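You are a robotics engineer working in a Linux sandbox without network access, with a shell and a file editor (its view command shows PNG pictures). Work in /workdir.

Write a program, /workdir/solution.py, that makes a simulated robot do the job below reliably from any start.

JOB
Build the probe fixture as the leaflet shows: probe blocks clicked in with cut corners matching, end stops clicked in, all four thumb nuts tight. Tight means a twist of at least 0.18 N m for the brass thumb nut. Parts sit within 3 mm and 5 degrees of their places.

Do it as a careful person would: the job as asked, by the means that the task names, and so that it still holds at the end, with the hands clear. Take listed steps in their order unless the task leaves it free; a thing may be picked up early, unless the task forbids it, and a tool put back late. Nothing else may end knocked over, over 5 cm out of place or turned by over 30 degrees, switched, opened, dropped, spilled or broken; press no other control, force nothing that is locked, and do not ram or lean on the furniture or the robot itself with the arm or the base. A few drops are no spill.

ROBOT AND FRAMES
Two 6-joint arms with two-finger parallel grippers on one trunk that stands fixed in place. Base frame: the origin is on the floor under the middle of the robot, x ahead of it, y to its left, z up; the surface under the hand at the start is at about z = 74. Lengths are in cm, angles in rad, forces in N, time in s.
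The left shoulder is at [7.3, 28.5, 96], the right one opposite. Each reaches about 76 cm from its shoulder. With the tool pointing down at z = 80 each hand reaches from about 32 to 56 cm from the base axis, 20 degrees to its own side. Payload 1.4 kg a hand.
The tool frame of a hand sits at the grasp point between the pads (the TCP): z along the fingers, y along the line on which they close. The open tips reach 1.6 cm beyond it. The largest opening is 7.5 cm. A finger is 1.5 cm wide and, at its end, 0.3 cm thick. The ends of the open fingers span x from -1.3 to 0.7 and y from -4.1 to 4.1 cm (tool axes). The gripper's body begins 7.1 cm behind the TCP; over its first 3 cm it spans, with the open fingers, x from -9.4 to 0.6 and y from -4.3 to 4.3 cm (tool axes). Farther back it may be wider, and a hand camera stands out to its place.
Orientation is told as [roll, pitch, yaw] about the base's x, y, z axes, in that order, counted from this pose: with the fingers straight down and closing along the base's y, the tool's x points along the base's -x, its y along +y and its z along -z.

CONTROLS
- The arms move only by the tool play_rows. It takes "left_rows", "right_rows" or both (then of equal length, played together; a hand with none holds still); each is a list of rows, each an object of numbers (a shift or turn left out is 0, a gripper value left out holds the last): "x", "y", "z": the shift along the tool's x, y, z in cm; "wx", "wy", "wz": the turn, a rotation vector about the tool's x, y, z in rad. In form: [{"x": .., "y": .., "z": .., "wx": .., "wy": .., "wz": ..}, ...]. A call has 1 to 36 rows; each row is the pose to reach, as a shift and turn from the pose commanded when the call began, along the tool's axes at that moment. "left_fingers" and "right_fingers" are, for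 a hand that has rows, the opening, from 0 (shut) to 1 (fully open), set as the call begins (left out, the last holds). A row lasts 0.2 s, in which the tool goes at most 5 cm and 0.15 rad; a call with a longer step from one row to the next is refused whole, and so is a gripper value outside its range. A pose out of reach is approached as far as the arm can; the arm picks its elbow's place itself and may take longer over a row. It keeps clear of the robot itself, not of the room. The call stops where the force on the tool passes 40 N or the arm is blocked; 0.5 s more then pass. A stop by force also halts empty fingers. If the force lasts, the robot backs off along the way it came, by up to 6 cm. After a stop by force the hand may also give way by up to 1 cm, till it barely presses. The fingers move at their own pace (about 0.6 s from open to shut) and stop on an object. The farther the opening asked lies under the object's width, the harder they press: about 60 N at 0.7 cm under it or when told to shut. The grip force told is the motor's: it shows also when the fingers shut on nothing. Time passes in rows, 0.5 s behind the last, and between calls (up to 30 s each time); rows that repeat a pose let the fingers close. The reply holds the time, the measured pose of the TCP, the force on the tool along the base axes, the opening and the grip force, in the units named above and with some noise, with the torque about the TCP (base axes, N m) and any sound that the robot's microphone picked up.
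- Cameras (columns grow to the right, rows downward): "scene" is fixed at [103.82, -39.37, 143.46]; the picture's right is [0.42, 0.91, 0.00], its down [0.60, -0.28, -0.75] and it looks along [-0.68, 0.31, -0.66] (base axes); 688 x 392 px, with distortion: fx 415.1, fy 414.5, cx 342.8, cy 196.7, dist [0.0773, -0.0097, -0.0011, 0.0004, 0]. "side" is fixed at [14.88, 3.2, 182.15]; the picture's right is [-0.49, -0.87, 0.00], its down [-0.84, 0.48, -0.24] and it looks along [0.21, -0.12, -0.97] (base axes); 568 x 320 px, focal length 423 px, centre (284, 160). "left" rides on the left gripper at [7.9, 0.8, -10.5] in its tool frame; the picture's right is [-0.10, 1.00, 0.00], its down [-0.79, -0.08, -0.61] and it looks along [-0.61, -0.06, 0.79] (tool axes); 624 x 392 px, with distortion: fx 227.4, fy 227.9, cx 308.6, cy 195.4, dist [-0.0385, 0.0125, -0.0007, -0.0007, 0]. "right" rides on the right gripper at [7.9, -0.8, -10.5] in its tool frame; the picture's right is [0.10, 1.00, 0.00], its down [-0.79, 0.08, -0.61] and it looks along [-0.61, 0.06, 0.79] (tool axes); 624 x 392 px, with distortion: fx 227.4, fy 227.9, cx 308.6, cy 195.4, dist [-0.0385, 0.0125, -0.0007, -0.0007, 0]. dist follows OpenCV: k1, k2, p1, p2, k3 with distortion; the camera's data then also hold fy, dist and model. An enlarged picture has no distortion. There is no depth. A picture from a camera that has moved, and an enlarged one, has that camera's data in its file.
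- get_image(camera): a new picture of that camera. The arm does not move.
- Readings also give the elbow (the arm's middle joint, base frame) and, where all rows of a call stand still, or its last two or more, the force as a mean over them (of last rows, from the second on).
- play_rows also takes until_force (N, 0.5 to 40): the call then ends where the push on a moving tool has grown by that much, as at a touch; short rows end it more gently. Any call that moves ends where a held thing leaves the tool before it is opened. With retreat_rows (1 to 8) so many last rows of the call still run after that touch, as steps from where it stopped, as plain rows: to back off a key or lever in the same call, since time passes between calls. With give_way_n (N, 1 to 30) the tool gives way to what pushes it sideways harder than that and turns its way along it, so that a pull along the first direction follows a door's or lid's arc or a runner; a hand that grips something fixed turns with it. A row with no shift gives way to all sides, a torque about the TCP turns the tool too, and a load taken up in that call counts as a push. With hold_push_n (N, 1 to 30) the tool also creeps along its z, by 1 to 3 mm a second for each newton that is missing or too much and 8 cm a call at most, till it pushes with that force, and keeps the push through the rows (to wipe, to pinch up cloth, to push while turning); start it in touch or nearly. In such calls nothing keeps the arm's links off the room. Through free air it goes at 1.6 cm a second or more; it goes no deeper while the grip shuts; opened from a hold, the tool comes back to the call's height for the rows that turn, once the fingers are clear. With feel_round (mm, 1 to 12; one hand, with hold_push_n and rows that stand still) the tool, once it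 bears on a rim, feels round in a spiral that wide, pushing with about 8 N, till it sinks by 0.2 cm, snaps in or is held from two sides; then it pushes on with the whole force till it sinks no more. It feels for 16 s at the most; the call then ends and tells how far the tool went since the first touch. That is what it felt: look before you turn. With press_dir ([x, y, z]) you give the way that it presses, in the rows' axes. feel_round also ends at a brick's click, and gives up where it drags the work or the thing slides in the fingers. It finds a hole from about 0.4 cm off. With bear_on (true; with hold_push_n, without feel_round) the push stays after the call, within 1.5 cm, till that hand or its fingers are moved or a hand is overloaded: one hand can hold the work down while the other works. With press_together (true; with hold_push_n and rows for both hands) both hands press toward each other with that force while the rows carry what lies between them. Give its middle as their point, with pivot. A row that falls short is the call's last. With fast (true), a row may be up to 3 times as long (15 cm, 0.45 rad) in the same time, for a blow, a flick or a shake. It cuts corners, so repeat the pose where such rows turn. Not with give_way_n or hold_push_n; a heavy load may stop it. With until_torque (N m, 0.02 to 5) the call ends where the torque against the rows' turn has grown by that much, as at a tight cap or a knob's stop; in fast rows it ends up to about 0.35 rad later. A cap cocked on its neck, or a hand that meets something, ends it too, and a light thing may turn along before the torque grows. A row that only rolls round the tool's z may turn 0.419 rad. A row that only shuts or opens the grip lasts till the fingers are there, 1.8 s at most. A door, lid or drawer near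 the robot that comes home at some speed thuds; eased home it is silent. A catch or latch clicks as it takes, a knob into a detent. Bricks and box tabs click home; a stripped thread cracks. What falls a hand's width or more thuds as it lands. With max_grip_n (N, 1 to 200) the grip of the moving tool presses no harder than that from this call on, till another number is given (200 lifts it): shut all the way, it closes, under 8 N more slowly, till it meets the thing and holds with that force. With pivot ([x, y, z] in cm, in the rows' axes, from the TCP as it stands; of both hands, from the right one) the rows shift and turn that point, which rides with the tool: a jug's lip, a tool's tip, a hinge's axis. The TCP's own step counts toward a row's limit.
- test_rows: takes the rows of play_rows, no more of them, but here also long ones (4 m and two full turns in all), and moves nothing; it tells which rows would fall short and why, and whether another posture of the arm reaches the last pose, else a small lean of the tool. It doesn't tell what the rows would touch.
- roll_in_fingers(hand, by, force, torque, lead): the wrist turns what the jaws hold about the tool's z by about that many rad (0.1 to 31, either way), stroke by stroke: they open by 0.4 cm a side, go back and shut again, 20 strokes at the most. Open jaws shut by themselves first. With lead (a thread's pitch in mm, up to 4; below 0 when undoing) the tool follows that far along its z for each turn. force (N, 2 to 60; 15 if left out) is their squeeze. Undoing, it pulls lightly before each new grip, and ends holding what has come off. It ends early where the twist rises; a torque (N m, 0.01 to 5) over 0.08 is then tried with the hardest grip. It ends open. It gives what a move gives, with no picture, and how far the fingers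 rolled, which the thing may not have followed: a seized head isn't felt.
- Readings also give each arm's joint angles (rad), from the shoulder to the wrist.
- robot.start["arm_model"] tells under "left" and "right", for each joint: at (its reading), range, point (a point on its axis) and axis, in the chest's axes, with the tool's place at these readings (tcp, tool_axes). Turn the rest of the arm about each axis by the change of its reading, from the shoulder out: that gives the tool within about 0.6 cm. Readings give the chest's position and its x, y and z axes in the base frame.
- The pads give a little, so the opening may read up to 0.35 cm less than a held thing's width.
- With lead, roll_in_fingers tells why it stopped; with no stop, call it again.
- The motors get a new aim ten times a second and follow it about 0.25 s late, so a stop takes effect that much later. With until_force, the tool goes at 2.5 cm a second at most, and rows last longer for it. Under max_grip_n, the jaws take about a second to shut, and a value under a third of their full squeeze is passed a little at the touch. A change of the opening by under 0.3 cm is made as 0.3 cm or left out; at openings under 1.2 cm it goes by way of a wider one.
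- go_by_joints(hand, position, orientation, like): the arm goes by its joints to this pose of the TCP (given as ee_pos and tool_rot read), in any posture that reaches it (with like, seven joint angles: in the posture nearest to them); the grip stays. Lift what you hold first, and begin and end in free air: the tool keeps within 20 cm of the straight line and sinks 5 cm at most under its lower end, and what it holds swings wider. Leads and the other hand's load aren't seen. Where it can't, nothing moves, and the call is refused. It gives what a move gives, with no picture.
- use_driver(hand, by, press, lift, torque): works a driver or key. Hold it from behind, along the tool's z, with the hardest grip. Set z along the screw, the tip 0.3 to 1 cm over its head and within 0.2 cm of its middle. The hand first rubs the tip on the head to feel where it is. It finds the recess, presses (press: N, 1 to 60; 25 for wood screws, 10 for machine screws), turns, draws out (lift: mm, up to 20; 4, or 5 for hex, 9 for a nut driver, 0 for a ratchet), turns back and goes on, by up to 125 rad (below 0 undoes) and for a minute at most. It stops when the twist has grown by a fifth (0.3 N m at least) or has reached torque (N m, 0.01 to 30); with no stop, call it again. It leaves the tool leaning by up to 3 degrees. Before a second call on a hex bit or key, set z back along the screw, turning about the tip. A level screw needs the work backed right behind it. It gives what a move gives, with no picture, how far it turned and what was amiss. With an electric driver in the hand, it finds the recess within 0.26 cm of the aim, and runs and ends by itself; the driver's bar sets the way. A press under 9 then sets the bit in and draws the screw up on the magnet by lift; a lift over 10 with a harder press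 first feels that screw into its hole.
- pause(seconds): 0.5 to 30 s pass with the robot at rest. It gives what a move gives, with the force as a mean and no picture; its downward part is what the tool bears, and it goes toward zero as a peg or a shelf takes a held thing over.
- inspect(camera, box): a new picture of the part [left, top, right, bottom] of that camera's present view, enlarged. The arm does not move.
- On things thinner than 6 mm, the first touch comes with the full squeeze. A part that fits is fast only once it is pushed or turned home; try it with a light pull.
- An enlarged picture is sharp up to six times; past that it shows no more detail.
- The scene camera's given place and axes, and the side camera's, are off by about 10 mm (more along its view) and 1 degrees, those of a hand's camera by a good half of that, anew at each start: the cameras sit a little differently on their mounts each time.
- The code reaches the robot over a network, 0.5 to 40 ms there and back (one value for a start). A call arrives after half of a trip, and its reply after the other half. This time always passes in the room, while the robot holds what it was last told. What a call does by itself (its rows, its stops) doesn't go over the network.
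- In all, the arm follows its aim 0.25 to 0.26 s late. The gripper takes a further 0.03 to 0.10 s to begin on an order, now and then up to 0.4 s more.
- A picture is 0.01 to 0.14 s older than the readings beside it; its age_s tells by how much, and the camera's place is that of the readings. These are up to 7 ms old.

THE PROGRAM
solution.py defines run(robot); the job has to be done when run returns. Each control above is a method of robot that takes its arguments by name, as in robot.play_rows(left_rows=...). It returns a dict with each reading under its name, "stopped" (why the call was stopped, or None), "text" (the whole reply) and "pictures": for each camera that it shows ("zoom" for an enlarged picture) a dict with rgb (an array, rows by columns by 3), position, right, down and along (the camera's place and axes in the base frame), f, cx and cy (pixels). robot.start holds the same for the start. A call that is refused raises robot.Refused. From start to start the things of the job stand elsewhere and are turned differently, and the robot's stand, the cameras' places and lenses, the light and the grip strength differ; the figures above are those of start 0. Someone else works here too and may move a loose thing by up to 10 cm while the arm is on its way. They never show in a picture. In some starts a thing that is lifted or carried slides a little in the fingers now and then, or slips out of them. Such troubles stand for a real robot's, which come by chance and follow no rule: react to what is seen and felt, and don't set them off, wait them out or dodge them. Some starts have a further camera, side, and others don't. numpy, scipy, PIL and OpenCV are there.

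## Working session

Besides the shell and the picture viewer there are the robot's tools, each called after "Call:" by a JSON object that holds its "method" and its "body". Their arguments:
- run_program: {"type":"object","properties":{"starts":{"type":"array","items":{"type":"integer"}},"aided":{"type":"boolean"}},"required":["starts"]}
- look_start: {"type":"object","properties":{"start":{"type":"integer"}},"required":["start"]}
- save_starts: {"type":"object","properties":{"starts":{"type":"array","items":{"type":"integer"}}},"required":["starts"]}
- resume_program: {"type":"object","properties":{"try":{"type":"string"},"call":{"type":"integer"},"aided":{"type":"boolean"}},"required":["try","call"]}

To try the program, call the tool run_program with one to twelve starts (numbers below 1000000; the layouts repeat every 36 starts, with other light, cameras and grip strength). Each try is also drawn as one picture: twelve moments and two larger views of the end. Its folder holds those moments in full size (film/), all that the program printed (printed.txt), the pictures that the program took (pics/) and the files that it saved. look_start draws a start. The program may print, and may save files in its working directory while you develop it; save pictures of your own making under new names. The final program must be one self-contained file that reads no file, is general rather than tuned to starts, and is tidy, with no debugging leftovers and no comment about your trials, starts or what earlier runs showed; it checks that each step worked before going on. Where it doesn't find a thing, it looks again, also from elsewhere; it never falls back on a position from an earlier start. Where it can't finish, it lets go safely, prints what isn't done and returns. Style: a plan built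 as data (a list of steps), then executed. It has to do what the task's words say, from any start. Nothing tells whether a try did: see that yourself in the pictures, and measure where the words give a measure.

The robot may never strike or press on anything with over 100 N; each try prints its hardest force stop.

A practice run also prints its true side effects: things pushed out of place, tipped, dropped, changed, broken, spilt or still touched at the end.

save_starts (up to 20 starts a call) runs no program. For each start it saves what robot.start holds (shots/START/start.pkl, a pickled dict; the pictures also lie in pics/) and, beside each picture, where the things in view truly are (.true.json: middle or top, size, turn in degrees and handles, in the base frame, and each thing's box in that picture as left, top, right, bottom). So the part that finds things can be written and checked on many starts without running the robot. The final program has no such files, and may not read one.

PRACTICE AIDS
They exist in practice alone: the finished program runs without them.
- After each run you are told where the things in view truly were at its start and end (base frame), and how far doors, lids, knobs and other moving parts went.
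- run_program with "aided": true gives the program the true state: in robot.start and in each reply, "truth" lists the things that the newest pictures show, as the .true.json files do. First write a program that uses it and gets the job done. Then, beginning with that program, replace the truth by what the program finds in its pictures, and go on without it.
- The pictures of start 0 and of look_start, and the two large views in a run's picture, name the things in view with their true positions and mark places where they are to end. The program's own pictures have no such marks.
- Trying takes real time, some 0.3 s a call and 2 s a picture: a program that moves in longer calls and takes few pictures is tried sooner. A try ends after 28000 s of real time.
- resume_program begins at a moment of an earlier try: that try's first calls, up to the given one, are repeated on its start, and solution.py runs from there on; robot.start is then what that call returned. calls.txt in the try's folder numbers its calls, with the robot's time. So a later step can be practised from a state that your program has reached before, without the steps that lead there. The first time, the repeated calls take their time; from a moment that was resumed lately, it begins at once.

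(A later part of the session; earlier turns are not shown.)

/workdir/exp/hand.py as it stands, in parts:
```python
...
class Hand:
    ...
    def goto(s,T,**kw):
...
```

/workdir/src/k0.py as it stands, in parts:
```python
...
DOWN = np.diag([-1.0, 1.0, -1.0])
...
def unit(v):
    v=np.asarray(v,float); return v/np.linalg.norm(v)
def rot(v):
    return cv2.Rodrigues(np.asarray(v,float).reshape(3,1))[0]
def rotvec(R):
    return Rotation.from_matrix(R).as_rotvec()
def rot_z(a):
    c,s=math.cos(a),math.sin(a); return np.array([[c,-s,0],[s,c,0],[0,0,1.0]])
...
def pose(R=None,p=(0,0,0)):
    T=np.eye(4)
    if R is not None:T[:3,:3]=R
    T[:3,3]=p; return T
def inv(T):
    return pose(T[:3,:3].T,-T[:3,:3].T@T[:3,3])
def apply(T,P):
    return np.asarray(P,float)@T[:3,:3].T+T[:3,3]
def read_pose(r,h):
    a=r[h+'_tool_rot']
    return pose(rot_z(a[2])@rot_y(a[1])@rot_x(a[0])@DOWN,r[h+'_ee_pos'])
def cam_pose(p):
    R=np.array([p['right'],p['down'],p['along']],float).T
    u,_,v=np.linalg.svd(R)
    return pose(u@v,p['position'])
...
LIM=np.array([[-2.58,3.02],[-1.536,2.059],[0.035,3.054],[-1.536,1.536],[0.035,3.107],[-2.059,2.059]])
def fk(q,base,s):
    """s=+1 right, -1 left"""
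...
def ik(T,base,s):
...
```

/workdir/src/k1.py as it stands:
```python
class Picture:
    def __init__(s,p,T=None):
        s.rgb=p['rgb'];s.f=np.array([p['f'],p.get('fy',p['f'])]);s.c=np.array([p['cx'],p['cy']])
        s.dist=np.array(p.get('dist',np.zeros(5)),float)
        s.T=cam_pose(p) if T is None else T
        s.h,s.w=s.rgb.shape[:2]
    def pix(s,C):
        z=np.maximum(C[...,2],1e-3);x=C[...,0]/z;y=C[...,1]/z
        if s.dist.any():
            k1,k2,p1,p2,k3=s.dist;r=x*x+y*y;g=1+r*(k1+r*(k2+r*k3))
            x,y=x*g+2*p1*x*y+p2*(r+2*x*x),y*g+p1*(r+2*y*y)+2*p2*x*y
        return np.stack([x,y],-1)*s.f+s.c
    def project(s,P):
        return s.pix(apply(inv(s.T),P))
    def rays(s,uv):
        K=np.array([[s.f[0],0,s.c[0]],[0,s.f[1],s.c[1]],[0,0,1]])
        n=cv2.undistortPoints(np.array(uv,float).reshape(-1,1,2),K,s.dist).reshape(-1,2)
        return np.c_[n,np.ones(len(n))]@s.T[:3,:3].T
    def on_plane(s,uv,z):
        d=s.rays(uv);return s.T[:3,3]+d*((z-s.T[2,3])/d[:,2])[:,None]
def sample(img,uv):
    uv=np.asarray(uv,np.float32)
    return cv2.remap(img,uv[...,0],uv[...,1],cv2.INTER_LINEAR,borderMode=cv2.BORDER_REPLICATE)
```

View /workdir/tmp/a.png

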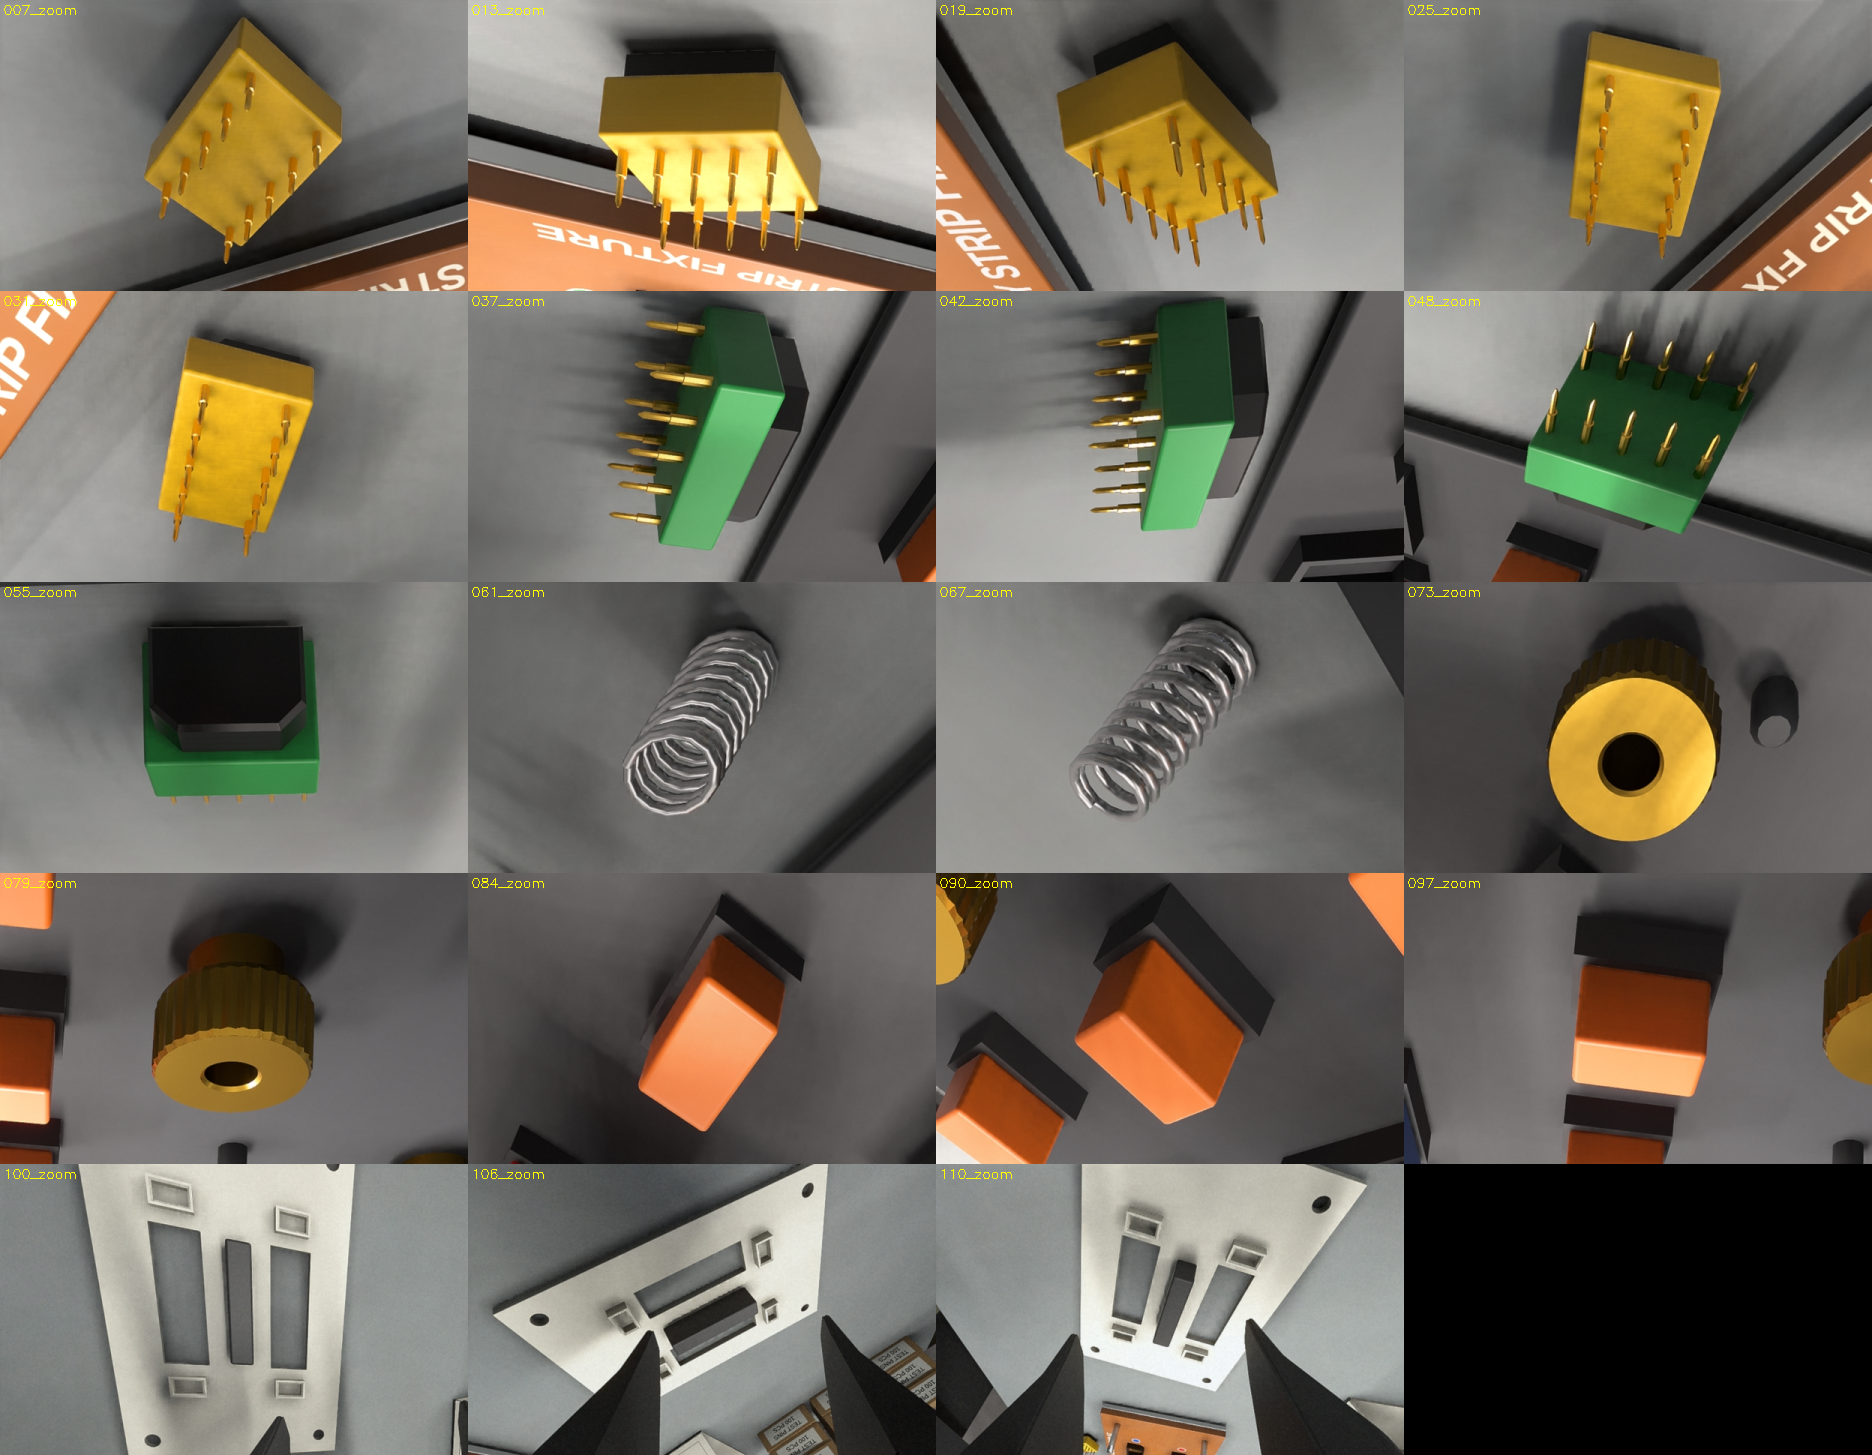

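```bash
cd /workdir; cat > src/k2.py <<'E'
def box(sx,sy,z0,z1,c=(0,0)):
    return np.array([[c[0]+a*sx/2,c[1]+b*sy/2,z] for z in (z0,z1) for a,b in ((-1,-1),(1,-1),(1,1),(-1,1))])
def ring(r,z,c=(0,0),n=24):
    t=np.arange(n)*2*np.pi/n
    return np.c_[c[0]+r*np.cos(t),c[1]+r*np.sin(t),np.full(n,z)]
def outline(pic,T,V,step=5.0):
    """points round the silhouette of the convex solid V, with directions"""
    C=apply(inv(pic.T)@T,V);z=np.maximum(C[:,2:],1.0)
    xy=(C[:,:2]/z*pic.f[0])
    i=cv2.convexHull(xy.astype(np.float32),returnPoints=False,clockwise=False)[:,0]
    j=np.roll(i,-1)
    L=np.linalg.norm(xy[j]-xy[i],axis=1);S=np.r_[0,np.cumsum(L)]
    n=int(np.clip(S[-1]/step,12,260));t=(np.arange(n)+.5)*S[-1]/n
    k=np.searchsorted(S,t)-1;a=((t-S[k])/L[k])[:,None]
    return V[i[k]]*(1-a)+V[j[k]]*a, V[j[k]]-V[i[k]]
def find_edges(pic,img,T,P,D,reach,least):
    W=apply(T,P);D=D@T[:3,:3].T;D=D/np.linalg.norm(D,axis=1,keepdims=True)
    uv=pic.project(W);t=pic.project(W+0.01*D)-uv;t/=np.linalg.norm(t,axis=1,keepdims=True)+1e-12
    n=np.c_[t[:,1],-t[:,0]]
    o=np.arange(-reach-1.5,reach+1.51,0.5)
    g=uv[:,None]+n[:,None]*o[None,:,None]
    prof=sum(sample(img,g+t[:,None]*k) for k in (-1.2,0,1.2))/3
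    d=prof[:,:-4]-prof[:,4:];o=o[2:-2]
    k=np.argmax((d*(1-0.35*(o/reach)**2))[:,1:-1],1)+1;r=np.arange(len(k))
    a,b,c=d[r,k-1],d[r,k],d[r,k+1]
    off=o[k]+0.5*np.clip(0.5*(a-c)/np.minimum(a-2*b+c,-1e-6),-1,1)
    e=uv+n*off[:,None]
    ok=(b>least)&(e>2).all(1)&(e[:,0]<pic.w-3)&(e[:,1]<pic.h-3)&(uv>2).all(1)&(uv[:,0]<pic.w-3)&(uv[:,1]<pic.h-3)
    return e,n,ok
E
cat > tmp/basefit.py <<'E'
for f in 'k0','k1','k2':exec(open(f'src/{f}.py').read())
import pickle,glob,sys
from scipy.optimize import least_squares
np.set_printoptions(precision=3,suppress=True,linewidth=170)
def gripmask(p):
    v=cv2.GaussianBlur(p.rgb,(0,0),1).max(2)
    m=(v<50).astype(np.uint8);m[:150]=0
    m=cv2.morphologyEx(m,cv2.MORPH_OPEN,np.ones((3,3)))
    return m
def fit(p,T,mask,geo=(16,23,0.7,3.3,4.9,.5),reaches=(30,20,12,6,3,2,2)):
    f=p.rgb.astype(np.float32);org=np.clip(f[...,0]-f[...,2]-12,0,None)
    org=cv2.GaussianBlur(np.clip(f[...,0]-f[...,2],-5,None),(0,0),.7)
    ch={'g':f[...,1]-f[...,0],'b':f[...,2]-f[...,0],'r':f[...,0]-f[...,1]}
    blue=cv2.GaussianBlur(f[...,2],(0,0),.5)
    for reach in reaches:
        P,D=outline(p,T,box(geo[0],geo[1],-geo[2],0))
        e,n,ok=find_edges(p,org if reach<8 else cv2.GaussianBlur(org,(0,0),2),T,P,D,reach,10 if reach<8 else 6);kind=np.zeros(len(P))
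        if reach<5:
            for k,(a,b) in enumerate([(-1,-1),(-1,1),(1,1),(1,-1)]):
                P2,D2=outline(p,T,ring(.64,0,(a*geo[3],b*geo[4])),2)
                e2,n2,ok2=find_edges(p,blue,T,P2,D2,1.5,15)
                P,e,n,ok,kind=np.r_[P,P2],np.r_[e,e2],np.r_[n,n2],np.r_[ok,ok2],np.r_[kind,np.full(len(P2),k+1)]
        ok&=sample(mask,e[None])[0]==0
        P,e,n,kind=P[ok],e[ok],n[ok],kind[ok]
        if len(P)<20:return None
        r=lambda x:np.r_[((p.project(apply(T@pose(rot(x[3:]),x[:3]),P))-e)*n).sum(1),x[:3]*.1,x[3:]*(30 if reach>8 else 1)]
        s=least_squares(r,np.zeros(6),loss='cauchy',f_scale=max(.3,reach/5))
        T=T@pose(rot(s.x[3:]),s.x[:3])
    res=r(s.x)[:-6]
    return T,P,e,n,kind,res,s.jac.T@s.jac
if __name__=='__main__':
  for fn in sorted(glob.glob('runs/007_*/calib.pkl')):
    D=pickle.load(open(fn,'rb'));out=[]
    masks={}
    for h in 'left','right':
        st=np.array([d['pic']['rgb'].max(2) for d in D['data'] if d['h']==h])
        masks[h]=cv2.dilate((np.percentile(st,75,axis=0)<85).astype(np.uint8),np.ones((9,9)))
    T0=pose(None,[*D['B'][:2],75.4])
    for it in range(2):
      out=[]
      for i,d in enumerate(D['data']):
        p=Picture(d['pic']);r=fit(p,T0,masks[d['h']])
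        if r is None:continue
        T,P,e,n,kind,res,J=r
        inl=(np.abs(res)<.7)
        if inl[kind==0].mean()>.75 and sum(inl[kind==k].sum()>5 for k in (1,2,3,4))>=2:
            out.append(dict(i=i,h=d['h'],r=d['r'],Tcam=p.T,Tb=T,J=J,P=P[inl],e=e[inl],n=n[inl],kind=kind[inl],rms=res[inl].std(),q0=d['q0'],K={k:v for k,v in d['pic'].items() if k!='rgb'}))
      T0=pose(None,np.median([o['Tb'][:3,3] for o in out],0))
    print(fn,len(out),np.median([o['rms'] for o in out]),T0[:3,3])
    pickle.dump(dict(out=out,start={k:v for k,v in D['start'].items() if k!='pictures'}),open('tmp/fit_'+fn.split('/')[1]+'.pkl','wb'))
E
python3 tmp/basefit.py
cat > tmp/arm.py <<'E'
for f in 'k0','k1','k2':exec(open(f'src/{f}.py').read())
import pickle,glob,sys
from scipy.optimize import least_squares
np.set_printoptions(precision=3,suppress=True,linewidth=190)
def grav(q,base,s):
    T,pts,ax=fk(q,base,s)
    ms=[(1.2,(pts[1]+pts[2])/2),(1.0,(pts[2]+pts[3])/2),(.45,(pts[3]+pts[4])/2),(.4,apply(T,[-4.4,0,-15])),(.8,apply(T,[-3.5,0,-10]))]
    tau=np.zeros(6)
    for j in range(1,6):
        for m,c in ms[j-1:]:
            tau[j]+=ax[j]@np.cross((c-pts[j])/100,[0,0,-9.81*m])
    return tau
def load(fn):
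    D=pickle.load(open(fn,'rb'))
    for o in D['out']:
        h=o['h'];s=1 if h=='right' else -1
        o['s']=s;o['base']=np.array([6,-30*s,96.]);Tr=read_pose(o['r'],h)
        o['q']=ik(Tr,o['base'],s);o['tau']=grav(o['q'],o['base'],s);o['M']=inv(o['Tcam'])@o['Tb'];o['C']=inv(Tr)@o['Tcam']
        o['L']=np.linalg.cholesky(o['J']/.3**2).T
    return D['out']
if __name__=='__main__':
  for fn in sorted(glob.glob('tmp/fit_*.pkl')):
    O=load(fn)
    for h in 'right','left':
      Oh=[o for o in O if o['h']==h];Tb0=pose(None,np.median([o['Tb'][:3,3] for o in Oh],0))
      for mode in (0,1,2):
        def res(x,raw=False):
            Tb=Tb0@pose(rot_z(x[3]),x[:3]);C=pose(rot(x[7:10]),x[4:7]);R=[]
            for o in Oh:
                q=o['q']+x[10:16]+(mode>0)*x[16:22]*o['tau']+(mode>1)*x[22:28]*np.tanh(o['tau']/.1)
                M=inv(fk(q,o['base'],o['s'])[0]@o['C']@C)@Tb
                E=inv(o['M'])@M;E[:3,3]-=M[:3,:3].T@M[:3,3]*0
                R.append(np.r_[E[:3,3]/.1,rotvec(E[:3,:3])/.004])
            if raw:return np.array(R)*np.r_[[.1]*3,[.004*57.3]*3]
            return np.r_[np.ravel(R),x[4:7]/.6,x[7:10]/.01,x[10:16]/.04,x[16:22]/.02,x[22:28]/.02]
        s=least_squares(res,np.zeros(28),loss='soft_l1');x=s.x
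        print(fn[8:-4],h,len(Oh),mode,'rms',res(x,True).std(0))
        if mode==2:print('    base',Tb0[:3,3]+x[:3],x[3].round(3),'cam',x[4:7],x[7:10]*57.3,'\n    off',x[10:16]*57.3,'k',x[16:22]*57.3,'b',x[22:28]*57.3)
E
python3 tmp/arm.py
```

```text
runs/007_start0/calib.pkl 58 0.22151817675430913 [45.271 -1.358 76.387]
runs/007_start15/calib.pkl 55 0.2326024868982571 [50.504 12.71  75.085]
runs/007_start21/calib.pkl 57 0.24209443755650056 [40.69  -2.787 75.841]
runs/007_start3/calib.pkl 48 0.22648622376240757 [40.12  15.286 76.014]
007_start0 right 34 0 rms [0.158 0.132 0.099 0.231 0.445 0.22 ]
007_start0 right 34 1 rms [0.141 0.131 0.094 0.241 0.398 0.217]
007_start0 right 34 2 rms [0.127 0.133 0.092 0.237 0.39  0.227]
    base [44.291 -2.314 76.014] -0.008 cam [ 0.144 -0.539 -0.415] [0.02  0.    0.041] 
    off [ 0.     0.066 -0.348  2.178  2.215  1.329] k [ 0.     0.022  0.052  0.263 -0.573  0.013] b [ 0.     0.017 -0.086  0.177  0.089  0.365]
007_start0 left 24 0 rms [0.156 0.154 0.118 0.221 0.471 0.272]
007_start0 left 24 1 rms [0.171 0.154 0.114 0.209 0.47  0.273]
007_start0 left 24 2 rms [0.166 0.15  0.114 0.213 0.466 0.281]
    base [46.035 -2.134 75.833] 0.006 cam [-0.256  0.566 -0.354] [0.143 0.181 0.069] 
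    off [-0.     0.002  0.315 -2.069  0.813  2.616] k [ 0.     0.035 -0.083  0.28  -0.4    0.042] b [-0.     0.     0.078  0.1    0.091  0.358]
007_start15 right 32 0 rms [0.158 0.143 0.135 0.311 0.444 0.287]
007_start15 right 32 1 rms [0.159 0.139 0.134 0.311 0.43  0.292]
007_start15 right 32 2 rms [0.159 0.134 0.136 0.316 0.414 0.287]
    base [50.768 13.144 75.381] 0.004 cam [-0.329  0.283 -1.427] [-0.808  0.627  0.572] 
    off [ 0.     0.912  0.52  -2.746  0.724 -0.135] k [ 0.    -0.001 -0.028 -0.19  -0.284  0.064] b [ 0.     0.216  0.128  0.107 -0.005  0.488]
007_start15 left 23 0 rms [0.142 0.115 0.083 0.186 0.374 0.243]
007_start15 left 23 1 rms [0.148 0.099 0.081 0.213 0.258 0.235]
007_start15 left 23 2 rms [0.136 0.09  0.079 0.2   0.245 0.228]
    base [48.555 12.895 76.88 ] 0.0 cam [0.581 0.137 0.113] [-0.022 -0.555 -0.335] 
    off [-0.    -1.805  1.792  4.051 -0.637 -1.998] k [ 0.     0.115 -0.392  0.272 -1.016  0.055] b [ 0.    -0.373  0.371  0.237  0.318  0.638]
007_start21 right 35 0 rms [0.14  0.159 0.144 0.301 0.35  0.189]
007_start21 right 35 1 rms [0.113 0.141 0.124 0.29  0.335 0.188]
007_start21 right 35 2 rms [0.112 0.127 0.117 0.274 0.327 0.186]
    base [39.831 -1.587 75.702] 0.016 cam [-0.054 -0.298 -1.157] [-0.073  0.31   0.135] 
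    off [-0.    -0.403 -0.422 -1.092 -1.266 -2.249] k [ 0.     0.067  0.288 -0.093 -1.931 -0.017] b [ 0.    -0.1   -0.104  0.186  0.357 -0.048]
007_start21 left 22 0 rms [0.093 0.113 0.152 0.205 0.325 0.181]
007_start21 left 22 1 rms [0.094 0.101 0.142 0.217 0.31  0.182]
007_start21 left 22 2 rms [0.087 0.105 0.145 0.219 0.3   0.179]
    base [39.537 -1.432 75.943] 0.01 cam [-0.168 -0.077  0.133] [0.012 0.052 0.011] 
    off [0.    0.161 0.622 2.267 3.091 0.882] k [ 0.     0.03  -0.104  0.196  0.073  0.041] b [0.    0.04  0.151 0.164 0.046 0.301]
007_start3 right 32 0 rms [0.125 0.103 0.065 0.207 0.284 0.164]
007_start3 right 32 1 rms [0.126 0.098 0.059 0.204 0.27  0.157]
007_start3 right 32 2 rms [0.123 0.097 0.061 0.195 0.257 0.156]
    base [39.412 12.483 75.504] -0.01 cam [-0.578 -0.092 -1.667] [-0.292 -0.047 -0.084] 
    off [ 0.     0.363  0.326  1.997  1.939 -2.965] k [ 0.     0.028 -0.055 -0.024  0.218  0.038] b [0.    0.09  0.081 0.408 0.111 0.288]
007_start3 left 16 0 rms [0.048 0.07  0.053 0.168 0.52  0.135]
007_start3 left 16 1 rms [0.083 0.063 0.048 0.144 0.454 0.137]
007_start3 left 16 2 rms [0.081 0.063 0.051 0.139 0.458 0.132]
    base [41.914 13.843 76.307] 0.001 cam [0.238 0.084 0.365] [-0.185 -0.216 -0.045] 
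    off [-0.    -1.448  0.407 -4.071  1.507 -4.206] k [-0.     0.094 -0.106  0.419 -0.277 -0.011] b [ 0.    -0.318  0.101 -0.064  0.024 -0.127]
```

```bash
cd /workdir; cat > tmp/ba.py <<'E'
exec(open('tmp/arm.py').read().split("if __name__")[0])
# shape check with free poses: linearised, Schur complement
def shape(P,kind,g):
    Q=P.copy();b=kind==0
    Q[b,0]*=1+g[0]/16;Q[b,2]*=1+g[1]/.7
    for k,(a,c) in enumerate([(-1,-1),(-1,1),(1,1),(1,-1)]):
        m=kind==k+1;cen=np.array([a*3.3,c*4.9,0])
        Q[m]=cen+(P[m]-cen)*(1+g[2]/.64)+[a*g[3]+g[5],c*g[4]+g[6],g[7]]
    return Q
for fn in sorted(glob.glob('tmp/fit_*.pkl')):
  O=load(fn)
  for h in 'right','left':
    A=0;b=0
    for o in O:
        if o['h']!=h:continue
        def r(x):
            K=dict(o['K'],rgb=np.zeros((392,624,3)));K['f']*=1+x[15]/100;K['fy']*=1+x[15]/100;K['cx']+=x[16];K['cy']+=x[17]
            p=Picture(K,np.eye(4))
            return ((p.project(apply(o['M']@pose(rot(x[3:6]),x[:3]),shape(o['P'],o['kind'],x[6:])))-o['e'])*o['n']).sum(1)-x[14]*(o['kind']==0)
        r0=r(np.zeros(18));J=np.array([(r(e*1e-4)-r0)/1e-4 for e in np.eye(18)]).T
        Pj=np.eye(len(r0))-J[:,:6]@np.linalg.pinv(J[:,:6]);G=Pj@J[:,6:]
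        A=A+G.T@G;b=b-G.T@r0
    print(fn[8:-4],h,np.linalg.solve(A,b))
print('   w, thick, ringr, dotx, doty, ox, oy, oz, edgebias, f%, cx, cy',np.sqrt(np.diag(np.linalg.inv(A)))*.25)
# zoom against wide
D=pickle.load(open('runs/008_start2/calib.pkl','rb'))
for d in D['data'][::3]:
    w=Picture(d['pic'],np.eye(4));z=Picture(d['zoom'],np.eye(4));k=z.f[0]/w.f[0]
    gx,gy=np.meshgrid(np.arange(z.w),np.arange(z.h))
    C=np.stack([(gx-z.c[0])/z.f[0],(gy-z.c[1])/z.f[0],np.ones(gx.shape)],-1)
    a=sample(cv2.cvtColor(w.rgb,7).astype(np.float32),w.pix(C));b=cv2.GaussianBlur(cv2.cvtColor(z.rgb,7).astype(np.float32),(0,0),k*.7)
    _,W=cv2.findTransformECC(a,b,np.eye(2,3,dtype=np.float32),cv2.MOTION_AFFINE)
    print(round(k,2),W@[z.w/2,z.h/2,1]-[z.w/2,z.h/2],W[0,0],W[1,1],np.abs(cam_pose(d['pic'])-cam_pose(d['zoom'])).max().round(3))
E
python3 tmp/ba.py
```

```text
007_start0 right [-0.014 -0.297  0.022 -0.003 -0.004 -0.006 -0.013  0.047  0.082  0.322 -0.156  0.456]
007_start0 left [-0.066 -0.13   0.01  -0.005  0.006 -0.    -0.012  0.025  0.122  0.82  -0.946  1.551]
007_start15 right [-0.068 -0.258  0.03   0.004  0.012  0.007 -0.008  0.039 -0.108  0.313 -0.03  -0.095]
007_start15 left [-0.014 -0.222  0.017 -0.004 -0.004 -0.004 -0.012  0.034  0.012  0.084 -0.187  0.097]
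007_start21 right [-0.013 -0.19   0.029 -0.002 -0.003 -0.008 -0.012  0.06  -0.023 -0.114 -0.315  0.062]
007_start21 left [-0.01  -0.204  0.023 -0.002 -0.007 -0.001 -0.006  0.032  0.13   0.35  -0.395 -0.2  ]
007_start3 right [-0.008 -0.248  0.024 -0.005  0.001 -0.009 -0.004  0.049  0.046  0.056 -0.247 -0.403]
007_start3 left [-0.028 -0.304  0.008  0.002  0.003 -0.008 -0.018  0.049  0.037  0.006 -0.208 -0.104]
   w, thick, ringr, dotx, doty, ox, oy, oz, edgebias, f%, cx, cy [0.008 0.026 0.001 0.002 0.003 0.003 0.003 0.008 0.089 0.114 0.112 0.299]
4.09 [1.119 0.693] 0.9993703 1.003647 0.04
4.11 [0.987 0.534] 1.0007157 1.001293 0.01
4.07 [0.494 1.107] 1.0020858 1.0064023 0.0
5.23 [1.244 1.174] 0.9982029 0.99609584 0.0
5.36 [2.365 1.06 ] 1.0041361 0.9991203 0.0
5.38 [1.836 0.447] 0.99726284 1.0085379 0.0
1.79 [ 0.288 -0.412] 0.9997509 0.9999412 0.01
```

```bash
cd /workdir; sed -i "s/s.c=np.array(\[p\['cx'\],p\['cy'\]\])/s.c=np.array([p['cx'],p['cy']])-.5/" src/k1.py; sed -i 's/geo=(16,23,0.7,/geo=(16,23,0.5,/; s/ring(.64,0,/ring(.66,0.04,/' tmp/basefit.py; python3 tmp/basefit.py >/dev/null; cat > tmp/arm2.py <<'E'
exec(open('tmp/arm.py').read().split("if __name__")[0])
def expm(x):return pose(rot(x[3:]),x[:3])
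def model(o,x):
    q=o['q'];dq=np.sign(q-o['q0'])
    qq=q+x['off']+x['k']*o['tau']+x['bg']*np.tanh(o['tau']/.05)+x['bd']*dq*(np.abs(o['tau'])<.15)+x['gain']*(q-[0,.5,1.5,1,1.57,0])
    T,pts,ax=fk(qq,o['base'],o['s'])
    T[:3,3]+=x['len'][0]*unit(pts[2]-pts[1])+x['len'][1]*unit(pts[3]-pts[2])+x['len'][2]*unit(pts[4]-pts[3])
    return T@o['C']@expm(x['cam'])
PR=dict(base=[5,5,5,1e-6,1e-6,.1],cam=[.5,.5,.8,.01,.01,.01],off=[1e-6]+[.04]*5,k=[.02]*6,bg=[.02]*6,bd=[.02]*6,gain=[.02]*6,len=[.5]*3,tilt=[.02,.02])
def solve(Oh,use):
    Tb0=pose(None,np.median([o['Tb'][:3,3] for o in Oh],0))
    def un(v):
        x={k:np.zeros(len(p)) for k,p in PR.items()};i=0
        for k in use:x[k]=v[i:i+len(PR[k])]*PR[k];i+=len(PR[k])
        return x
    def res(v,raw=False):
        x=un(v);Tb=Tb0@expm(x['base'])@expm([0,0,0,*x['tilt'],0]);R=[]
        for o in Oh:
            E=inv(o['M'])@inv(model(o,x))@Tb;e=np.r_[E[:3,3],rotvec(E[:3,:3])]
            if raw:R.append(e)
            else:
                if 'W' not in o:o['W']=np.linalg.cholesky(np.linalg.inv(np.linalg.inv(o['J'])*.5**2+np.diag([.03]*3+[.001]*3)**2)).T
                R.append(o['W']@e)
        return np.array(R) if raw else np.r_[np.ravel(R),v]
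    s=least_squares(res,np.zeros(sum(len(PR[k]) for k in use)),loss='soft_l1',max_nfev=12)
    x=un(s.x);x['T']=Tb0[:3,3]+x['base'][:3]
    return x,s.cost,res(s.x,True)
if __name__=='__main__':
 for fn in sorted(glob.glob('tmp/fit_*.pkl')):
  O=load(fn)
  for h in 'right','left':
    Oh=[o for o in O if o['h']==h];b=['base','cam','off']
    print(fn[8:-4],h,len(Oh)*3,{'+'.join(e):int(solve(Oh,b+e)[1]) for e in [[],['k'],['bg'],['bd'],['gain'],['len'],['tilt'],['k','bg','bd'],['k','bg','bd','tilt'],['k','bg','bd','gain','len','tilt']]})
    x,c,R=solve(Oh,b+['k','bg','bd'])
    print('   ',R.std(0)*[1,1,1,57,57,57],'T',x['T'],'cam',x['cam']*[1,1,1,57,57,57]);print('   ',*[f"{k} {(x[k][1:]*57.3).round(2)}" for k in ['off','k','bg','bd']])
E
time python3 tmp/arm2.py
```

```text
007_start0 right 114 {'': 378, 'k': 695, 'bg': 332, 'bd': 370, 'gain': 366, 'len': 354, 'tilt': 280, 'k+bg+bd': 423, 'k+bg+bd+tilt': 296, 'k+bg+bd+gain+len+tilt': 363}
    [0.169 0.166 0.098 0.189 0.339 0.217] T [44.149 -2.441 75.616] cam [ 0.084 -0.279 -0.446  0.133 -0.068 -0.016]
    off [0.14 0.31 0.79 2.11 0.8 ] k [ 0.01  0.19 -0.08 -0.03  0.  ] bg [ 0.03  0.08  0.15 -0.07  0.  ] bd [-0.    0.    0.06 -0.08 -0.02]
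007_start0 left 72 {'': 242, 'k': 232, 'bg': 229, 'bd': 220, 'gain': 233, 'len': 234, 'tilt': 168, 'k+bg+bd': 241, 'k+bg+bd+tilt': 200, 'k+bg+bd+gain+len+tilt': 150}
    [0.155 0.128 0.096 0.213 0.318 0.217] T [45.963 -2.17  75.734] cam [-0.285  0.313 -0.136  0.061  0.077 -0.023]
    off [-0.13 -0.18 -1.53  0.7   2.39] k [ 0.04 -0.03  0.44 -0.01  0.  ] bg [-0.03 -0.04  0.12  0.09  0.05] bd [ 0.    0.    0.14 -0.09 -0.01]
007_start15 right 105 {'': 350, 'k': 344, 'bg': 348, 'bd': 342, 'gain': 330, 'len': 335, 'tilt': 295, 'k+bg+bd': 333, 'k+bg+bd+tilt': 305, 'k+bg+bd+gain+len+tilt': 288}
    [0.134 0.116 0.1   0.276 0.315 0.241] T [50.563 13.219 75.759] cam [-0.295  0.147 -1.234 -0.833  0.401  0.573]
    off [ 0.46  0.55 -1.69  0.35 -0.21] k [ 0.   -0.07 -0.08 -0.5   0.14] bg [ 0.11  0.13 -0.35  0.04  0.27] bd [-0.    0.   -0.09 -0.08 -0.04]
007_start15 left 69 {'': 223, 'k': 187, 'bg': 202, 'bd': 182, 'gain': 186, 'len': 197, 'tilt': 192, 'k+bg+bd': 252, 'k+bg+bd+tilt': 111, 'k+bg+bd+gain+len+tilt': 129}
    [0.15  0.115 0.085 0.292 0.384 0.186] T [48.68  12.529 75.269] cam [ 0.337  0.03   0.19   0.    -0.157 -0.075]
    off [ 0.13  0.19  1.58 -1.18 -2.09] k [ 0.03  0.17 -0.02 -0.01  0.  ] bg [0.03 0.05 0.25 0.14 0.02] bd [ 0.    0.    0.16 -0.06 -0.05]
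007_start21 right 108 {'': 422, 'k': 360, 'bg': 395, 'bd': 378, 'gain': 356, 'len': 371, 'tilt': 231, 'k+bg+bd': 305, 'k+bg+bd+tilt': 133, 'k+bg+bd+gain+len+tilt': 198}
    [0.09  0.089 0.094 0.298 0.301 0.204] T [39.62  -1.529 75.727] cam [-0.041 -0.343 -1.058  0.002  0.131 -0.036]
    off [-0.77 -0.42 -0.84 -1.64 -2.13] k [ 0.1   0.3   0.2  -0.43  0.03] bg [-0.19 -0.1   0.07  0.14  0.14] bd [ 0.   -0.   -0.06 -0.05 -0.04]
007_start21 left 72 {'': 209, 'k': 269, 'bg': 193, 'bd': 186, 'gain': 188, 'len': 204, 'tilt': 138, 'k+bg+bd': 178, 'k+bg+bd+tilt': 102, 'k+bg+bd+gain+len+tilt': 108}
    [0.066 0.092 0.112 0.165 0.345 0.144] T [39.453 -1.581 76.01 ] cam [-0.321 -0.039  0.086  0.072  0.226  0.2  ]
    off [ 0.51 -0.21  2.49  2.72  1.1 ] k [0.02 0.02 0.08 0.05 0.01] bg [ 0.13 -0.05  0.11  0.01  0.04] bd [ 0.   -0.   -0.14 -0.11 -0.04]
007_start3 right 99 {'': 620, 'k': 706, 'bg': 243, 'bd': 719, 'gain': 239, 'len': 621, 'tilt': 217, 'k+bg+bd': 265, 'k+bg+bd+tilt': 589, 'k+bg+bd+gain+len+tilt': 265}
    [0.104 0.113 0.068 0.141 0.289 0.142] T [39.695 12.636 75.429] cam [-0.579 -0.136 -1.353 -0.133 -0.16  -0.139]
    off [ 0.78 -0.08  2.22  1.98 -2.98] k [ 0.01 -0.11  0.34  0.29  0.  ] bg [ 0.2  -0.02  0.48  0.01  0.04] bd [-0.   -0.    0.06 -0.1  -0.06]
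007_start3 left 45 {'': 306, 'k': 266, 'bg': 318, 'bd': 228, 'gain': 314, 'len': 302, 'tilt': 315, 'k+bg+bd': 93, 'k+bg+bd+tilt': 148, 'k+bg+bd+gain+len+tilt': 112}
    [0.085 0.057 0.096 0.142 0.32  0.13 ] T [41.981 13.696 77.103] cam [ 0.142  0.167  0.302 -0.055 -0.211  0.103]
    off [-1.15 -0.18 -2.37  1.39 -4.01] k [ 0.07 -0.3   0.31  0.06 -0.01] bg [-0.29 -0.05  0.13 -0.21 -0.21] bd [ 0.    0.   -0.16 -0.21 -0.01]
real	1m25.731s
user	1m33.301s
sys	0m0.061s
```

```bash
cd /workdir; export OMP_NUM_THREADS=1 OPENBLAS_NUM_THREADS=1; cat > tmp/arm3.py <<'E'
exec(open('tmp/arm.py').read().split("if __name__")[0])
def expm(x):return pose(rot(x[3:]),x[:3])
def twist(p,a):return np.r_[np.cross(p,a),a]
PR=dict(base=[5,5,5,1e-6,1e-6,.1],tilt=[.02,.02],cam=[.5,.5,.8,.01,.01,.01],off=[1e-6]+[.04]*5,k=[.02]*6,bg=[.02]*6,bd=[.02]*6,gain=[.02]*6,len=[.3]*3,mis=[.01]*15,sh=[.2]*15,s1=[.01]*6,c1=[.01]*6,fs=[.002]*6)
def model(o,x):
    q=o['q'];dq=np.sign(q-o['q0'])
    F=dict(off=np.ones(6),k=o['tau'],bg=np.tanh(o['tau']/.05),bd=dq*(np.abs(o['tau'])<.15),gain=q-[0,.5,1.5,1,1.57,0],s1=np.sin(2*q),c1=np.cos(2*q),fs=dq)
    T,pts,ax=fk(q+sum(x[k]*F[k] for k in F),o['base'],o['s'])
    tw=np.array([twist(p,a) for p,a in zip(pts,ax)]).T
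    J={k:tw*F[k] for k in F}
    J['len']=np.array([np.r_[unit(pts[i+1]-pts[i]),0,0,0] for i in (1,2,3)]).T
    mis=[];sh=[]
    for i in range(5):
        a=ax[i];b=unit(pts[i+1]-pts[i]) if i<4 else ax[5]
        for d in (a,b,np.cross(a,b)):mis.append(twist(pts[i+1],d));sh.append(np.r_[d,0,0,0])
    J['mis']=np.array(mis).T;J['sh']=np.array(sh).T
    J['tilt']=np.array([twist(o['base'],a) for a in np.eye(3)[:2]]).T
    J['base']=np.c_[np.eye(6)[:,:3],np.array([twist(o['base'],a) for a in np.eye(3)]).T]
    for k in 'len','mis','sh','tilt','base':
        t=J[k]@x[k];c=T[:3,3];T=pose(rot(t[3:])@T[:3,:3],c+t[:3]+np.cross(t[3:],c))
    tool=T
    T=T@o['C']@expm(x['cam'])
    J['cam']=np.c_[np.r_[T[:3,:3],np.zeros((3,3))],np.array([twist(T[:3,3],a) for a in T[:3,:3].T]).T]
    return T,J,tool
def solve(Oh,use,Tb):
    x={k:np.zeros(len(p)) for k,p in PR.items()};pr=np.concatenate([PR[k] for k in use]);v=np.zeros(len(pr))
    for it in range(7):
        A=np.eye(len(v));b=-v;cost=v@v;R=[]
        for o in Oh:
            T,J,_=model(o,x);J=np.hstack([J[k] for k in use])*pr
            J=np.r_[J[:3]+np.cross(J[3:].T,Tb[:3,3]).T,J[3:]]
            E=inv(Tb)@T@o['M'];e=np.r_[E[:3,3],rotvec(E[:3,:3])];R.append(e)
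            if 'W' not in o:o['W']=np.linalg.cholesky(np.linalg.inv(np.linalg.inv(o['J'])*.5**2+np.diag([.015]*3+[.0005]*3)**2)).T
            r=o['W']@e;J=o['W']@J;w=1/(1+r@r/30) if it>1 else 1
            A+=w*J.T@J;b=b-w*J.T@r;cost+=30*np.log(1+r@r/30)
        v=v+np.linalg.solve(A,b);i=0
        for k in use:x[k]=v[i:i+len(PR[k])]*PR[k];i+=len(PR[k])
    return x,cost+np.linalg.slogdet(A)[1],np.array(R)
if __name__=='__main__':
 for fn in sorted(glob.glob('tmp/fit_*.pkl')):
  O=load(fn);Tb=pose(None,[*np.median([o['Tb'][:2,3] for o in O],0),75.7])
  for h in 'right','left':
    Oh=[o for o in O if o['h']==h];b=['base','cam','off','tilt']
    print(fn[8:-4],h,len(Oh)*6,{'+'.join(e):int(solve(Oh,b+e,Tb)[1]) for e in [[],['k'],['bg'],['bd'],['gain'],['len'],['mis'],['sh'],['s1','c1'],['fs'],['k','bg','bd'],['k','bg','bd','mis','sh']]})
    x,c,R=solve(Oh,b+['k','bg','bd'],Tb)
    print('   ',np.median(np.abs(R),0)*1.48*[1,1,1,57,57,57],'B',x['base'][:3].round(2),(x['tilt']*57).round(2),(x['base'][5]*57).round(2),'cam',(x['cam']*[1,1,1,57,57,57]).round(2));print('   ',*[f"{k} {(x[k][1:]*57.3).round(2)}" for k in ['off','k','bg','bd']])
E
time python3 tmp/arm3.py
```

```text
007_start0 right 228 {'': 1544, 'k': 1431, 'bg': 1308, 'bd': 1437, 'gain': 1488, 'len': 1454, 'mis': 1533, 'sh': 1443, 's1+c1': 1470, 'fs': 1302, 'k+bg+bd': 1255, 'k+bg+bd+mis+sh': 1214}
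    [0.075 0.072 0.068 0.214 0.475 0.123] B [ 1.33  0.47 -0.75] [-0.12 -1.28] 0.72 cam [ 0.07 -0.49 -0.32  0.13 -0.04 -0.06]
    off [ 0.44 -0.25  2.41  1.64  1.73] k [ 0.02  0.06  0.04  0.18 -0.13] bg [ 0.11 -0.06  0.17  0.    0.19] bd [ 0.    0.   -0.02 -0.1  -0.06]
007_start0 left 144 {'': 927, 'k': 940, 'bg': 946, 'bd': 902, 'gain': 942, 'len': 917, 'mis': 928, 'sh': 915, 's1+c1': 911, 'fs': 915, 'k+bg+bd': 923, 'k+bg+bd+mis+sh': 900}
    [0.026 0.037 0.06  0.132 0.399 0.141] B [-0.74  1.02 -0.41] [ 0.31 -1.29] -0.14 cam [-0.32  0.67 -0.33  0.35  0.28 -0.09]
    off [ 1.13 -0.39 -1.63 -0.05  2.5 ] k [-0.   -0.04  0.19 -0.31 -0.06] bg [ 0.28 -0.1   0.02  0.04 -0.13] bd [ 0.    0.    0.02 -0.09 -0.05]
007_start15 right 210 {'': 1527, 'k': 1482, 'bg': 1489, 'bd': 1436, 'gain': 1447, 'len': 1438, 'mis': 1406, 'sh': 1385, 's1+c1': 1320, 'fs': 1452, 'k+bg+bd': 1443, 'k+bg+bd+mis+sh': 1297}
    [0.138 0.095 0.14  0.321 0.617 0.136] B [-0.25 -0.28 -0.42] [-0.24 -1.11] -0.1 cam [-0.22  0.15 -1.1  -0.68  0.13  0.73]
    off [ 0.34  0.51 -1.55 -0.14 -0.1 ] k [ 0.01  0.03 -0.29 -0.17 -0.08] bg [ 0.08  0.13 -0.4   0.04  0.23] bd [ 0.    0.   -0.15 -0.11 -0.07]
007_start15 left 138 {'': 1050, 'k': 974, 'bg': 958, 'bd': 892, 'gain': 974, 'len': 1006, 'mis': 1036, 'sh': 982, 's1+c1': 897, 'fs': 870, 'k+bg+bd': 824, 'k+bg+bd+mis+sh': 785}
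    [0.054 0.048 0.068 0.091 0.208 0.082] B [ 1.66  0.   -1.04] [ 0.19 -1.11] 0.11 cam [ 0.61  0.16  0.17  0.08 -0.73  0.01]
    off [ 0.05  0.42  3.93 -1.31 -1.68] k [ 0.05 -0.19  0.23 -0.11 -0.06] bg [0.01 0.11 0.23 0.18 0.02] bd [ 0.    0.   -0.04 -0.07 -0.08]
007_start21 right 216 {'': 1301, 'k': 1245, 'bg': 1205, 'bd': 1039, 'gain': 1258, 'len': 1285, 'mis': 1291, 'sh': 1294, 's1+c1': 1257, 'fs': 1028, 'k+bg+bd': 924, 'k+bg+bd+mis+sh': 906}
    [0.052 0.041 0.043 0.136 0.233 0.119] B [ 0.5  -0.91 -0.24] [-0.29 -1.7 ] -0.77 cam [-0.06 -0.32 -0.93  0.07  0.12  0.13]
    off [ 0.54  0.24 -0.56 -2.38 -2.03] k [ 0.04  0.06  0.04  0.37 -0.01] bg [0.13 0.06 0.13 0.04 0.03] bd [ 0.    0.   -0.03 -0.08 -0.04]
007_start21 left 144 {'': 742, 'k': 740, 'bg': 714, 'bd': 706, 'gain': 756, 'len': 723, 'mis': 720, 'sh': 697, 's1+c1': 725, 'fs': 670, 'k+bg+bd': 702, 'k+bg+bd+mis+sh': 660}
    [0.041 0.048 0.061 0.142 0.306 0.149] B [ 1.5  -0.81 -0.54] [-0.06 -1.52] -0.64 cam [-0.31  0.07  0.09  0.11  0.24 -0.06]
    off [ 1.74 -0.13  2.54  2.17  0.83] k [-0.03 -0.03 -0.02  0.39  0.07] bg [ 0.44 -0.03  0.12 -0.06 -0.  ] bd [ 0.    0.   -0.01 -0.04 -0.06]
007_start3 right 198 {'': 1337, 'k': 1341, 'bg': 1312, 'bd': 1248, 'gain': 1322, 'len': 1292, 'mis': 1227, 'sh': 1228, 's1+c1': 1291, 'fs': 1157, 'k+bg+bd': 1268, 'k+bg+bd+mis+sh': 1105}
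    [0.078 0.069 0.072 0.143 0.346 0.149] B [ 1.16  2.41 -0.17] [-0.17 -0.26] 0.75 cam [-1.25 -0.08 -1.54 -0.11  1.49 -2.12]
    off [ 0.41 -0.48  2.57  1.82 -0.15] k [0.02 0.01 0.09 0.55 0.27] bg [ 0.1  -0.12  0.35  0.03  0.1 ] bd [ 0.    0.    0.12 -0.12 -0.07]
007_start3 left 90 {'': 460, 'k': 449, 'bg': 465, 'bd': 433, 'gain': 451, 'len': 467, 'mis': 438, 'sh': 470, 's1+c1': 439, 'fs': 415, 'k+bg+bd': 430, 'k+bg+bd+mis+sh': 436}
    [0.032 0.027 0.019 0.154 0.292 0.127] B [-1.82  1.59 -0.33] [-0.09 -0.96] -0.03 cam [ 0.19 -0.04  0.56  0.   -0.18 -0.19]
    off [-0.43  0.55 -4.4   1.29 -4.32] k [ 0.06 -0.11  0.33  0.88 -0.03] bg [-0.11  0.14  0.03  0.06 -0.08] bd [ 0.    0.   -0.08 -0.05 -0.04]
real	0m24.179s
user	0m23.926s
sys	0m0.089s
```

```bash
cd /workdir; cat > exp/grip.py <<'E'
def run(robot):
    H={h:Hand(robot,h) for h in ['left','right']}
    H['left'].goto(pose(DOWN,[28,45,100]))
    a=H['right'];rng=np.random.default_rng(0);S=Picture(robot.start['pictures']['scene']);data=[]
    for ax,op in [([0,1,0],1),([0,-1,0],1),([-1,0,0],1),([0,0,1],1),([1,0,0],1),([0,0,1],0),([-1,0,0],0)]:
        best=None
        for i in range(30000):
            q=rng.uniform(LIM[:,0]+.1,LIM[:,1]-.1);q[0]=rng.uniform(-.2,1)
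            T=fk(q,a.base,1)[0];p=T[:3,3]
            if not(25<p[0]<50 and -30<p[1]<15 and 92<p[2]<112):continue
            uv=S.project(apply(T,[[0,0,0],[-4,0,-14],[9,0,-11]]))
            if uv[:,1].min()<25 or uv[:,0].min()<40 or uv[:,0].max()>640 or apply(T,[[-4,0,-20],[9,0,-11]])[:,2].min()<90:continue
            c=-unit(S.T[:3,3]-p)@T[:3,:3]@ax
            if best is None or c<best[0]:best=(c,T)
        print(ax,best[0])
        a.goto(best[1],right_fingers=op);robot.pause(seconds=.5)
        c=S.project(apply(best[1],[0,0,-7]))
        z=robot.inspect(camera='scene',box=[max(0,c[0]-130),max(0,c[1]-90),min(688,c[0]+130),c[1]+90])['pictures']['zoom']
        c=S.project(apply(best[1],[-1,0,-2]))
        z2=robot.inspect(camera='scene',box=[max(0,c[0]-60),max(0,c[1]-35),min(688,c[0]+60),c[1]+35])['pictures']['zoom']
        data.append(dict(r={k:v for k,v in a.r.items() if k!='pictures'},zoom=z,z2=z2,ax=ax))
    pickle.dump(dict(data=data),open('calib.pkl','wb'))
E
cat src/k0.py src/k1.py exp/hand.py exp/grip.py > solution.py
```

```text
(no output)
```

Call:
{"method": "run_program", "body": {"starts": [3]}}

```text
start 3: the program ran to its end; ended at 58 s after 31 calls; force stops 0; side effects: none; picture: runs/009_start3/film.png
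truly, at the start (base frame, cm): white floating plate middle [41.0, 41.5, 75.3], turned 84.0 degrees; steel spring middle [59.2, -21.2, 75.3], turned 49.0 degrees; steel spring middle [51.4, -11.5, 74.7], turned -97.0 degrees; steel spring middle [27.6, 17.6, 75.3], turned -67.0 degrees; steel spring middle [51.8, 16.0, 75.3], turned -49.0 degrees; red probe block middle [46.6, -16.6, 76.3], turned -92.0 degrees; yellow probe block middle [51.6, -2.7, 75.5], turned -66.0 degrees; blue probe block middle [46.7, -11.1, 76.3], turned -92.0 degrees; green probe block middle [39.5, -29.4, 75.5], turned -113.0 degrees; brass thumb nut middle [23.8, 1.1, 75.0], turned 167.0 degrees; orange end stop middle [41.1, -5.4, 75.8], turned -92.0 degrees; brass thumb nut middle [35.7, -12.1, 75.8], turned 29.0 degrees; orange end stop middle [40.9, -10.9, 75.8], turned -92.0 degrees; brass thumb nut middle [30.4, -16.1, 75.7], turned -92.0 degrees; orange end stop middle [40.8, -16.4, 75.8], turned -92.0 degrees; brass thumb nut middle [23.2, -29.0, 75.0], turned -111.0 degrees
truly, at the end (base frame, cm): white floating plate middle [41.0, 41.5, 75.3], turned 84.0 degrees; steel spring middle [59.2, -21.2, 75.3], turned 49.0 degrees; steel spring middle [51.4, -11.5, 74.7], turned -97.0 degrees; steel spring middle [27.6, 17.6, 75.3], turned -67.0 degrees; steel spring middle [51.8, 16.0, 75.3], turned -49.0 degrees; red probe block middle [46.6, -16.6, 76.3], turned -92.0 degrees; yellow probe block middle [51.6, -2.7, 75.5], turned -66.0 degrees; blue probe block middle [46.7, -11.1, 76.3], turned -92.0 degrees; green probe block middle [39.5, -29.4, 75.5], turned -113.0 degrees; brass thumb nut middle [23.8, 1.1, 75.0], turned 167.0 degrees; orange end stop middle [41.1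, -5.4, 75.8], turned -92.0 degrees; brass thumb nut middle [35.7, -12.1, 75.8], turned 29.0 degrees; orange end stop middle [40.9, -10.9, 75.8], turned -92.0 degrees; brass thumb nut middle [30.4, -16.1, 75.7], turned -92.0 degrees; orange end stop middle [40.8, -16.4, 75.8], turned -92.0 degrees; brass thumb nut middle [23.2, -29.0, 75.0], turned -111.0 degrees
[0, 1, 0] -0.9989027455448394
[0, -1, 0] -0.9992074094403078
[-1, 0, 0] -0.9981831876650814
[0, 0, 1] -0.9758930399388372
[1, 0, 0] -0.9958969042749434
[0, 0, 1] -0.9652713500526757
[-1, 0, 0] -0.9994998263584984
```

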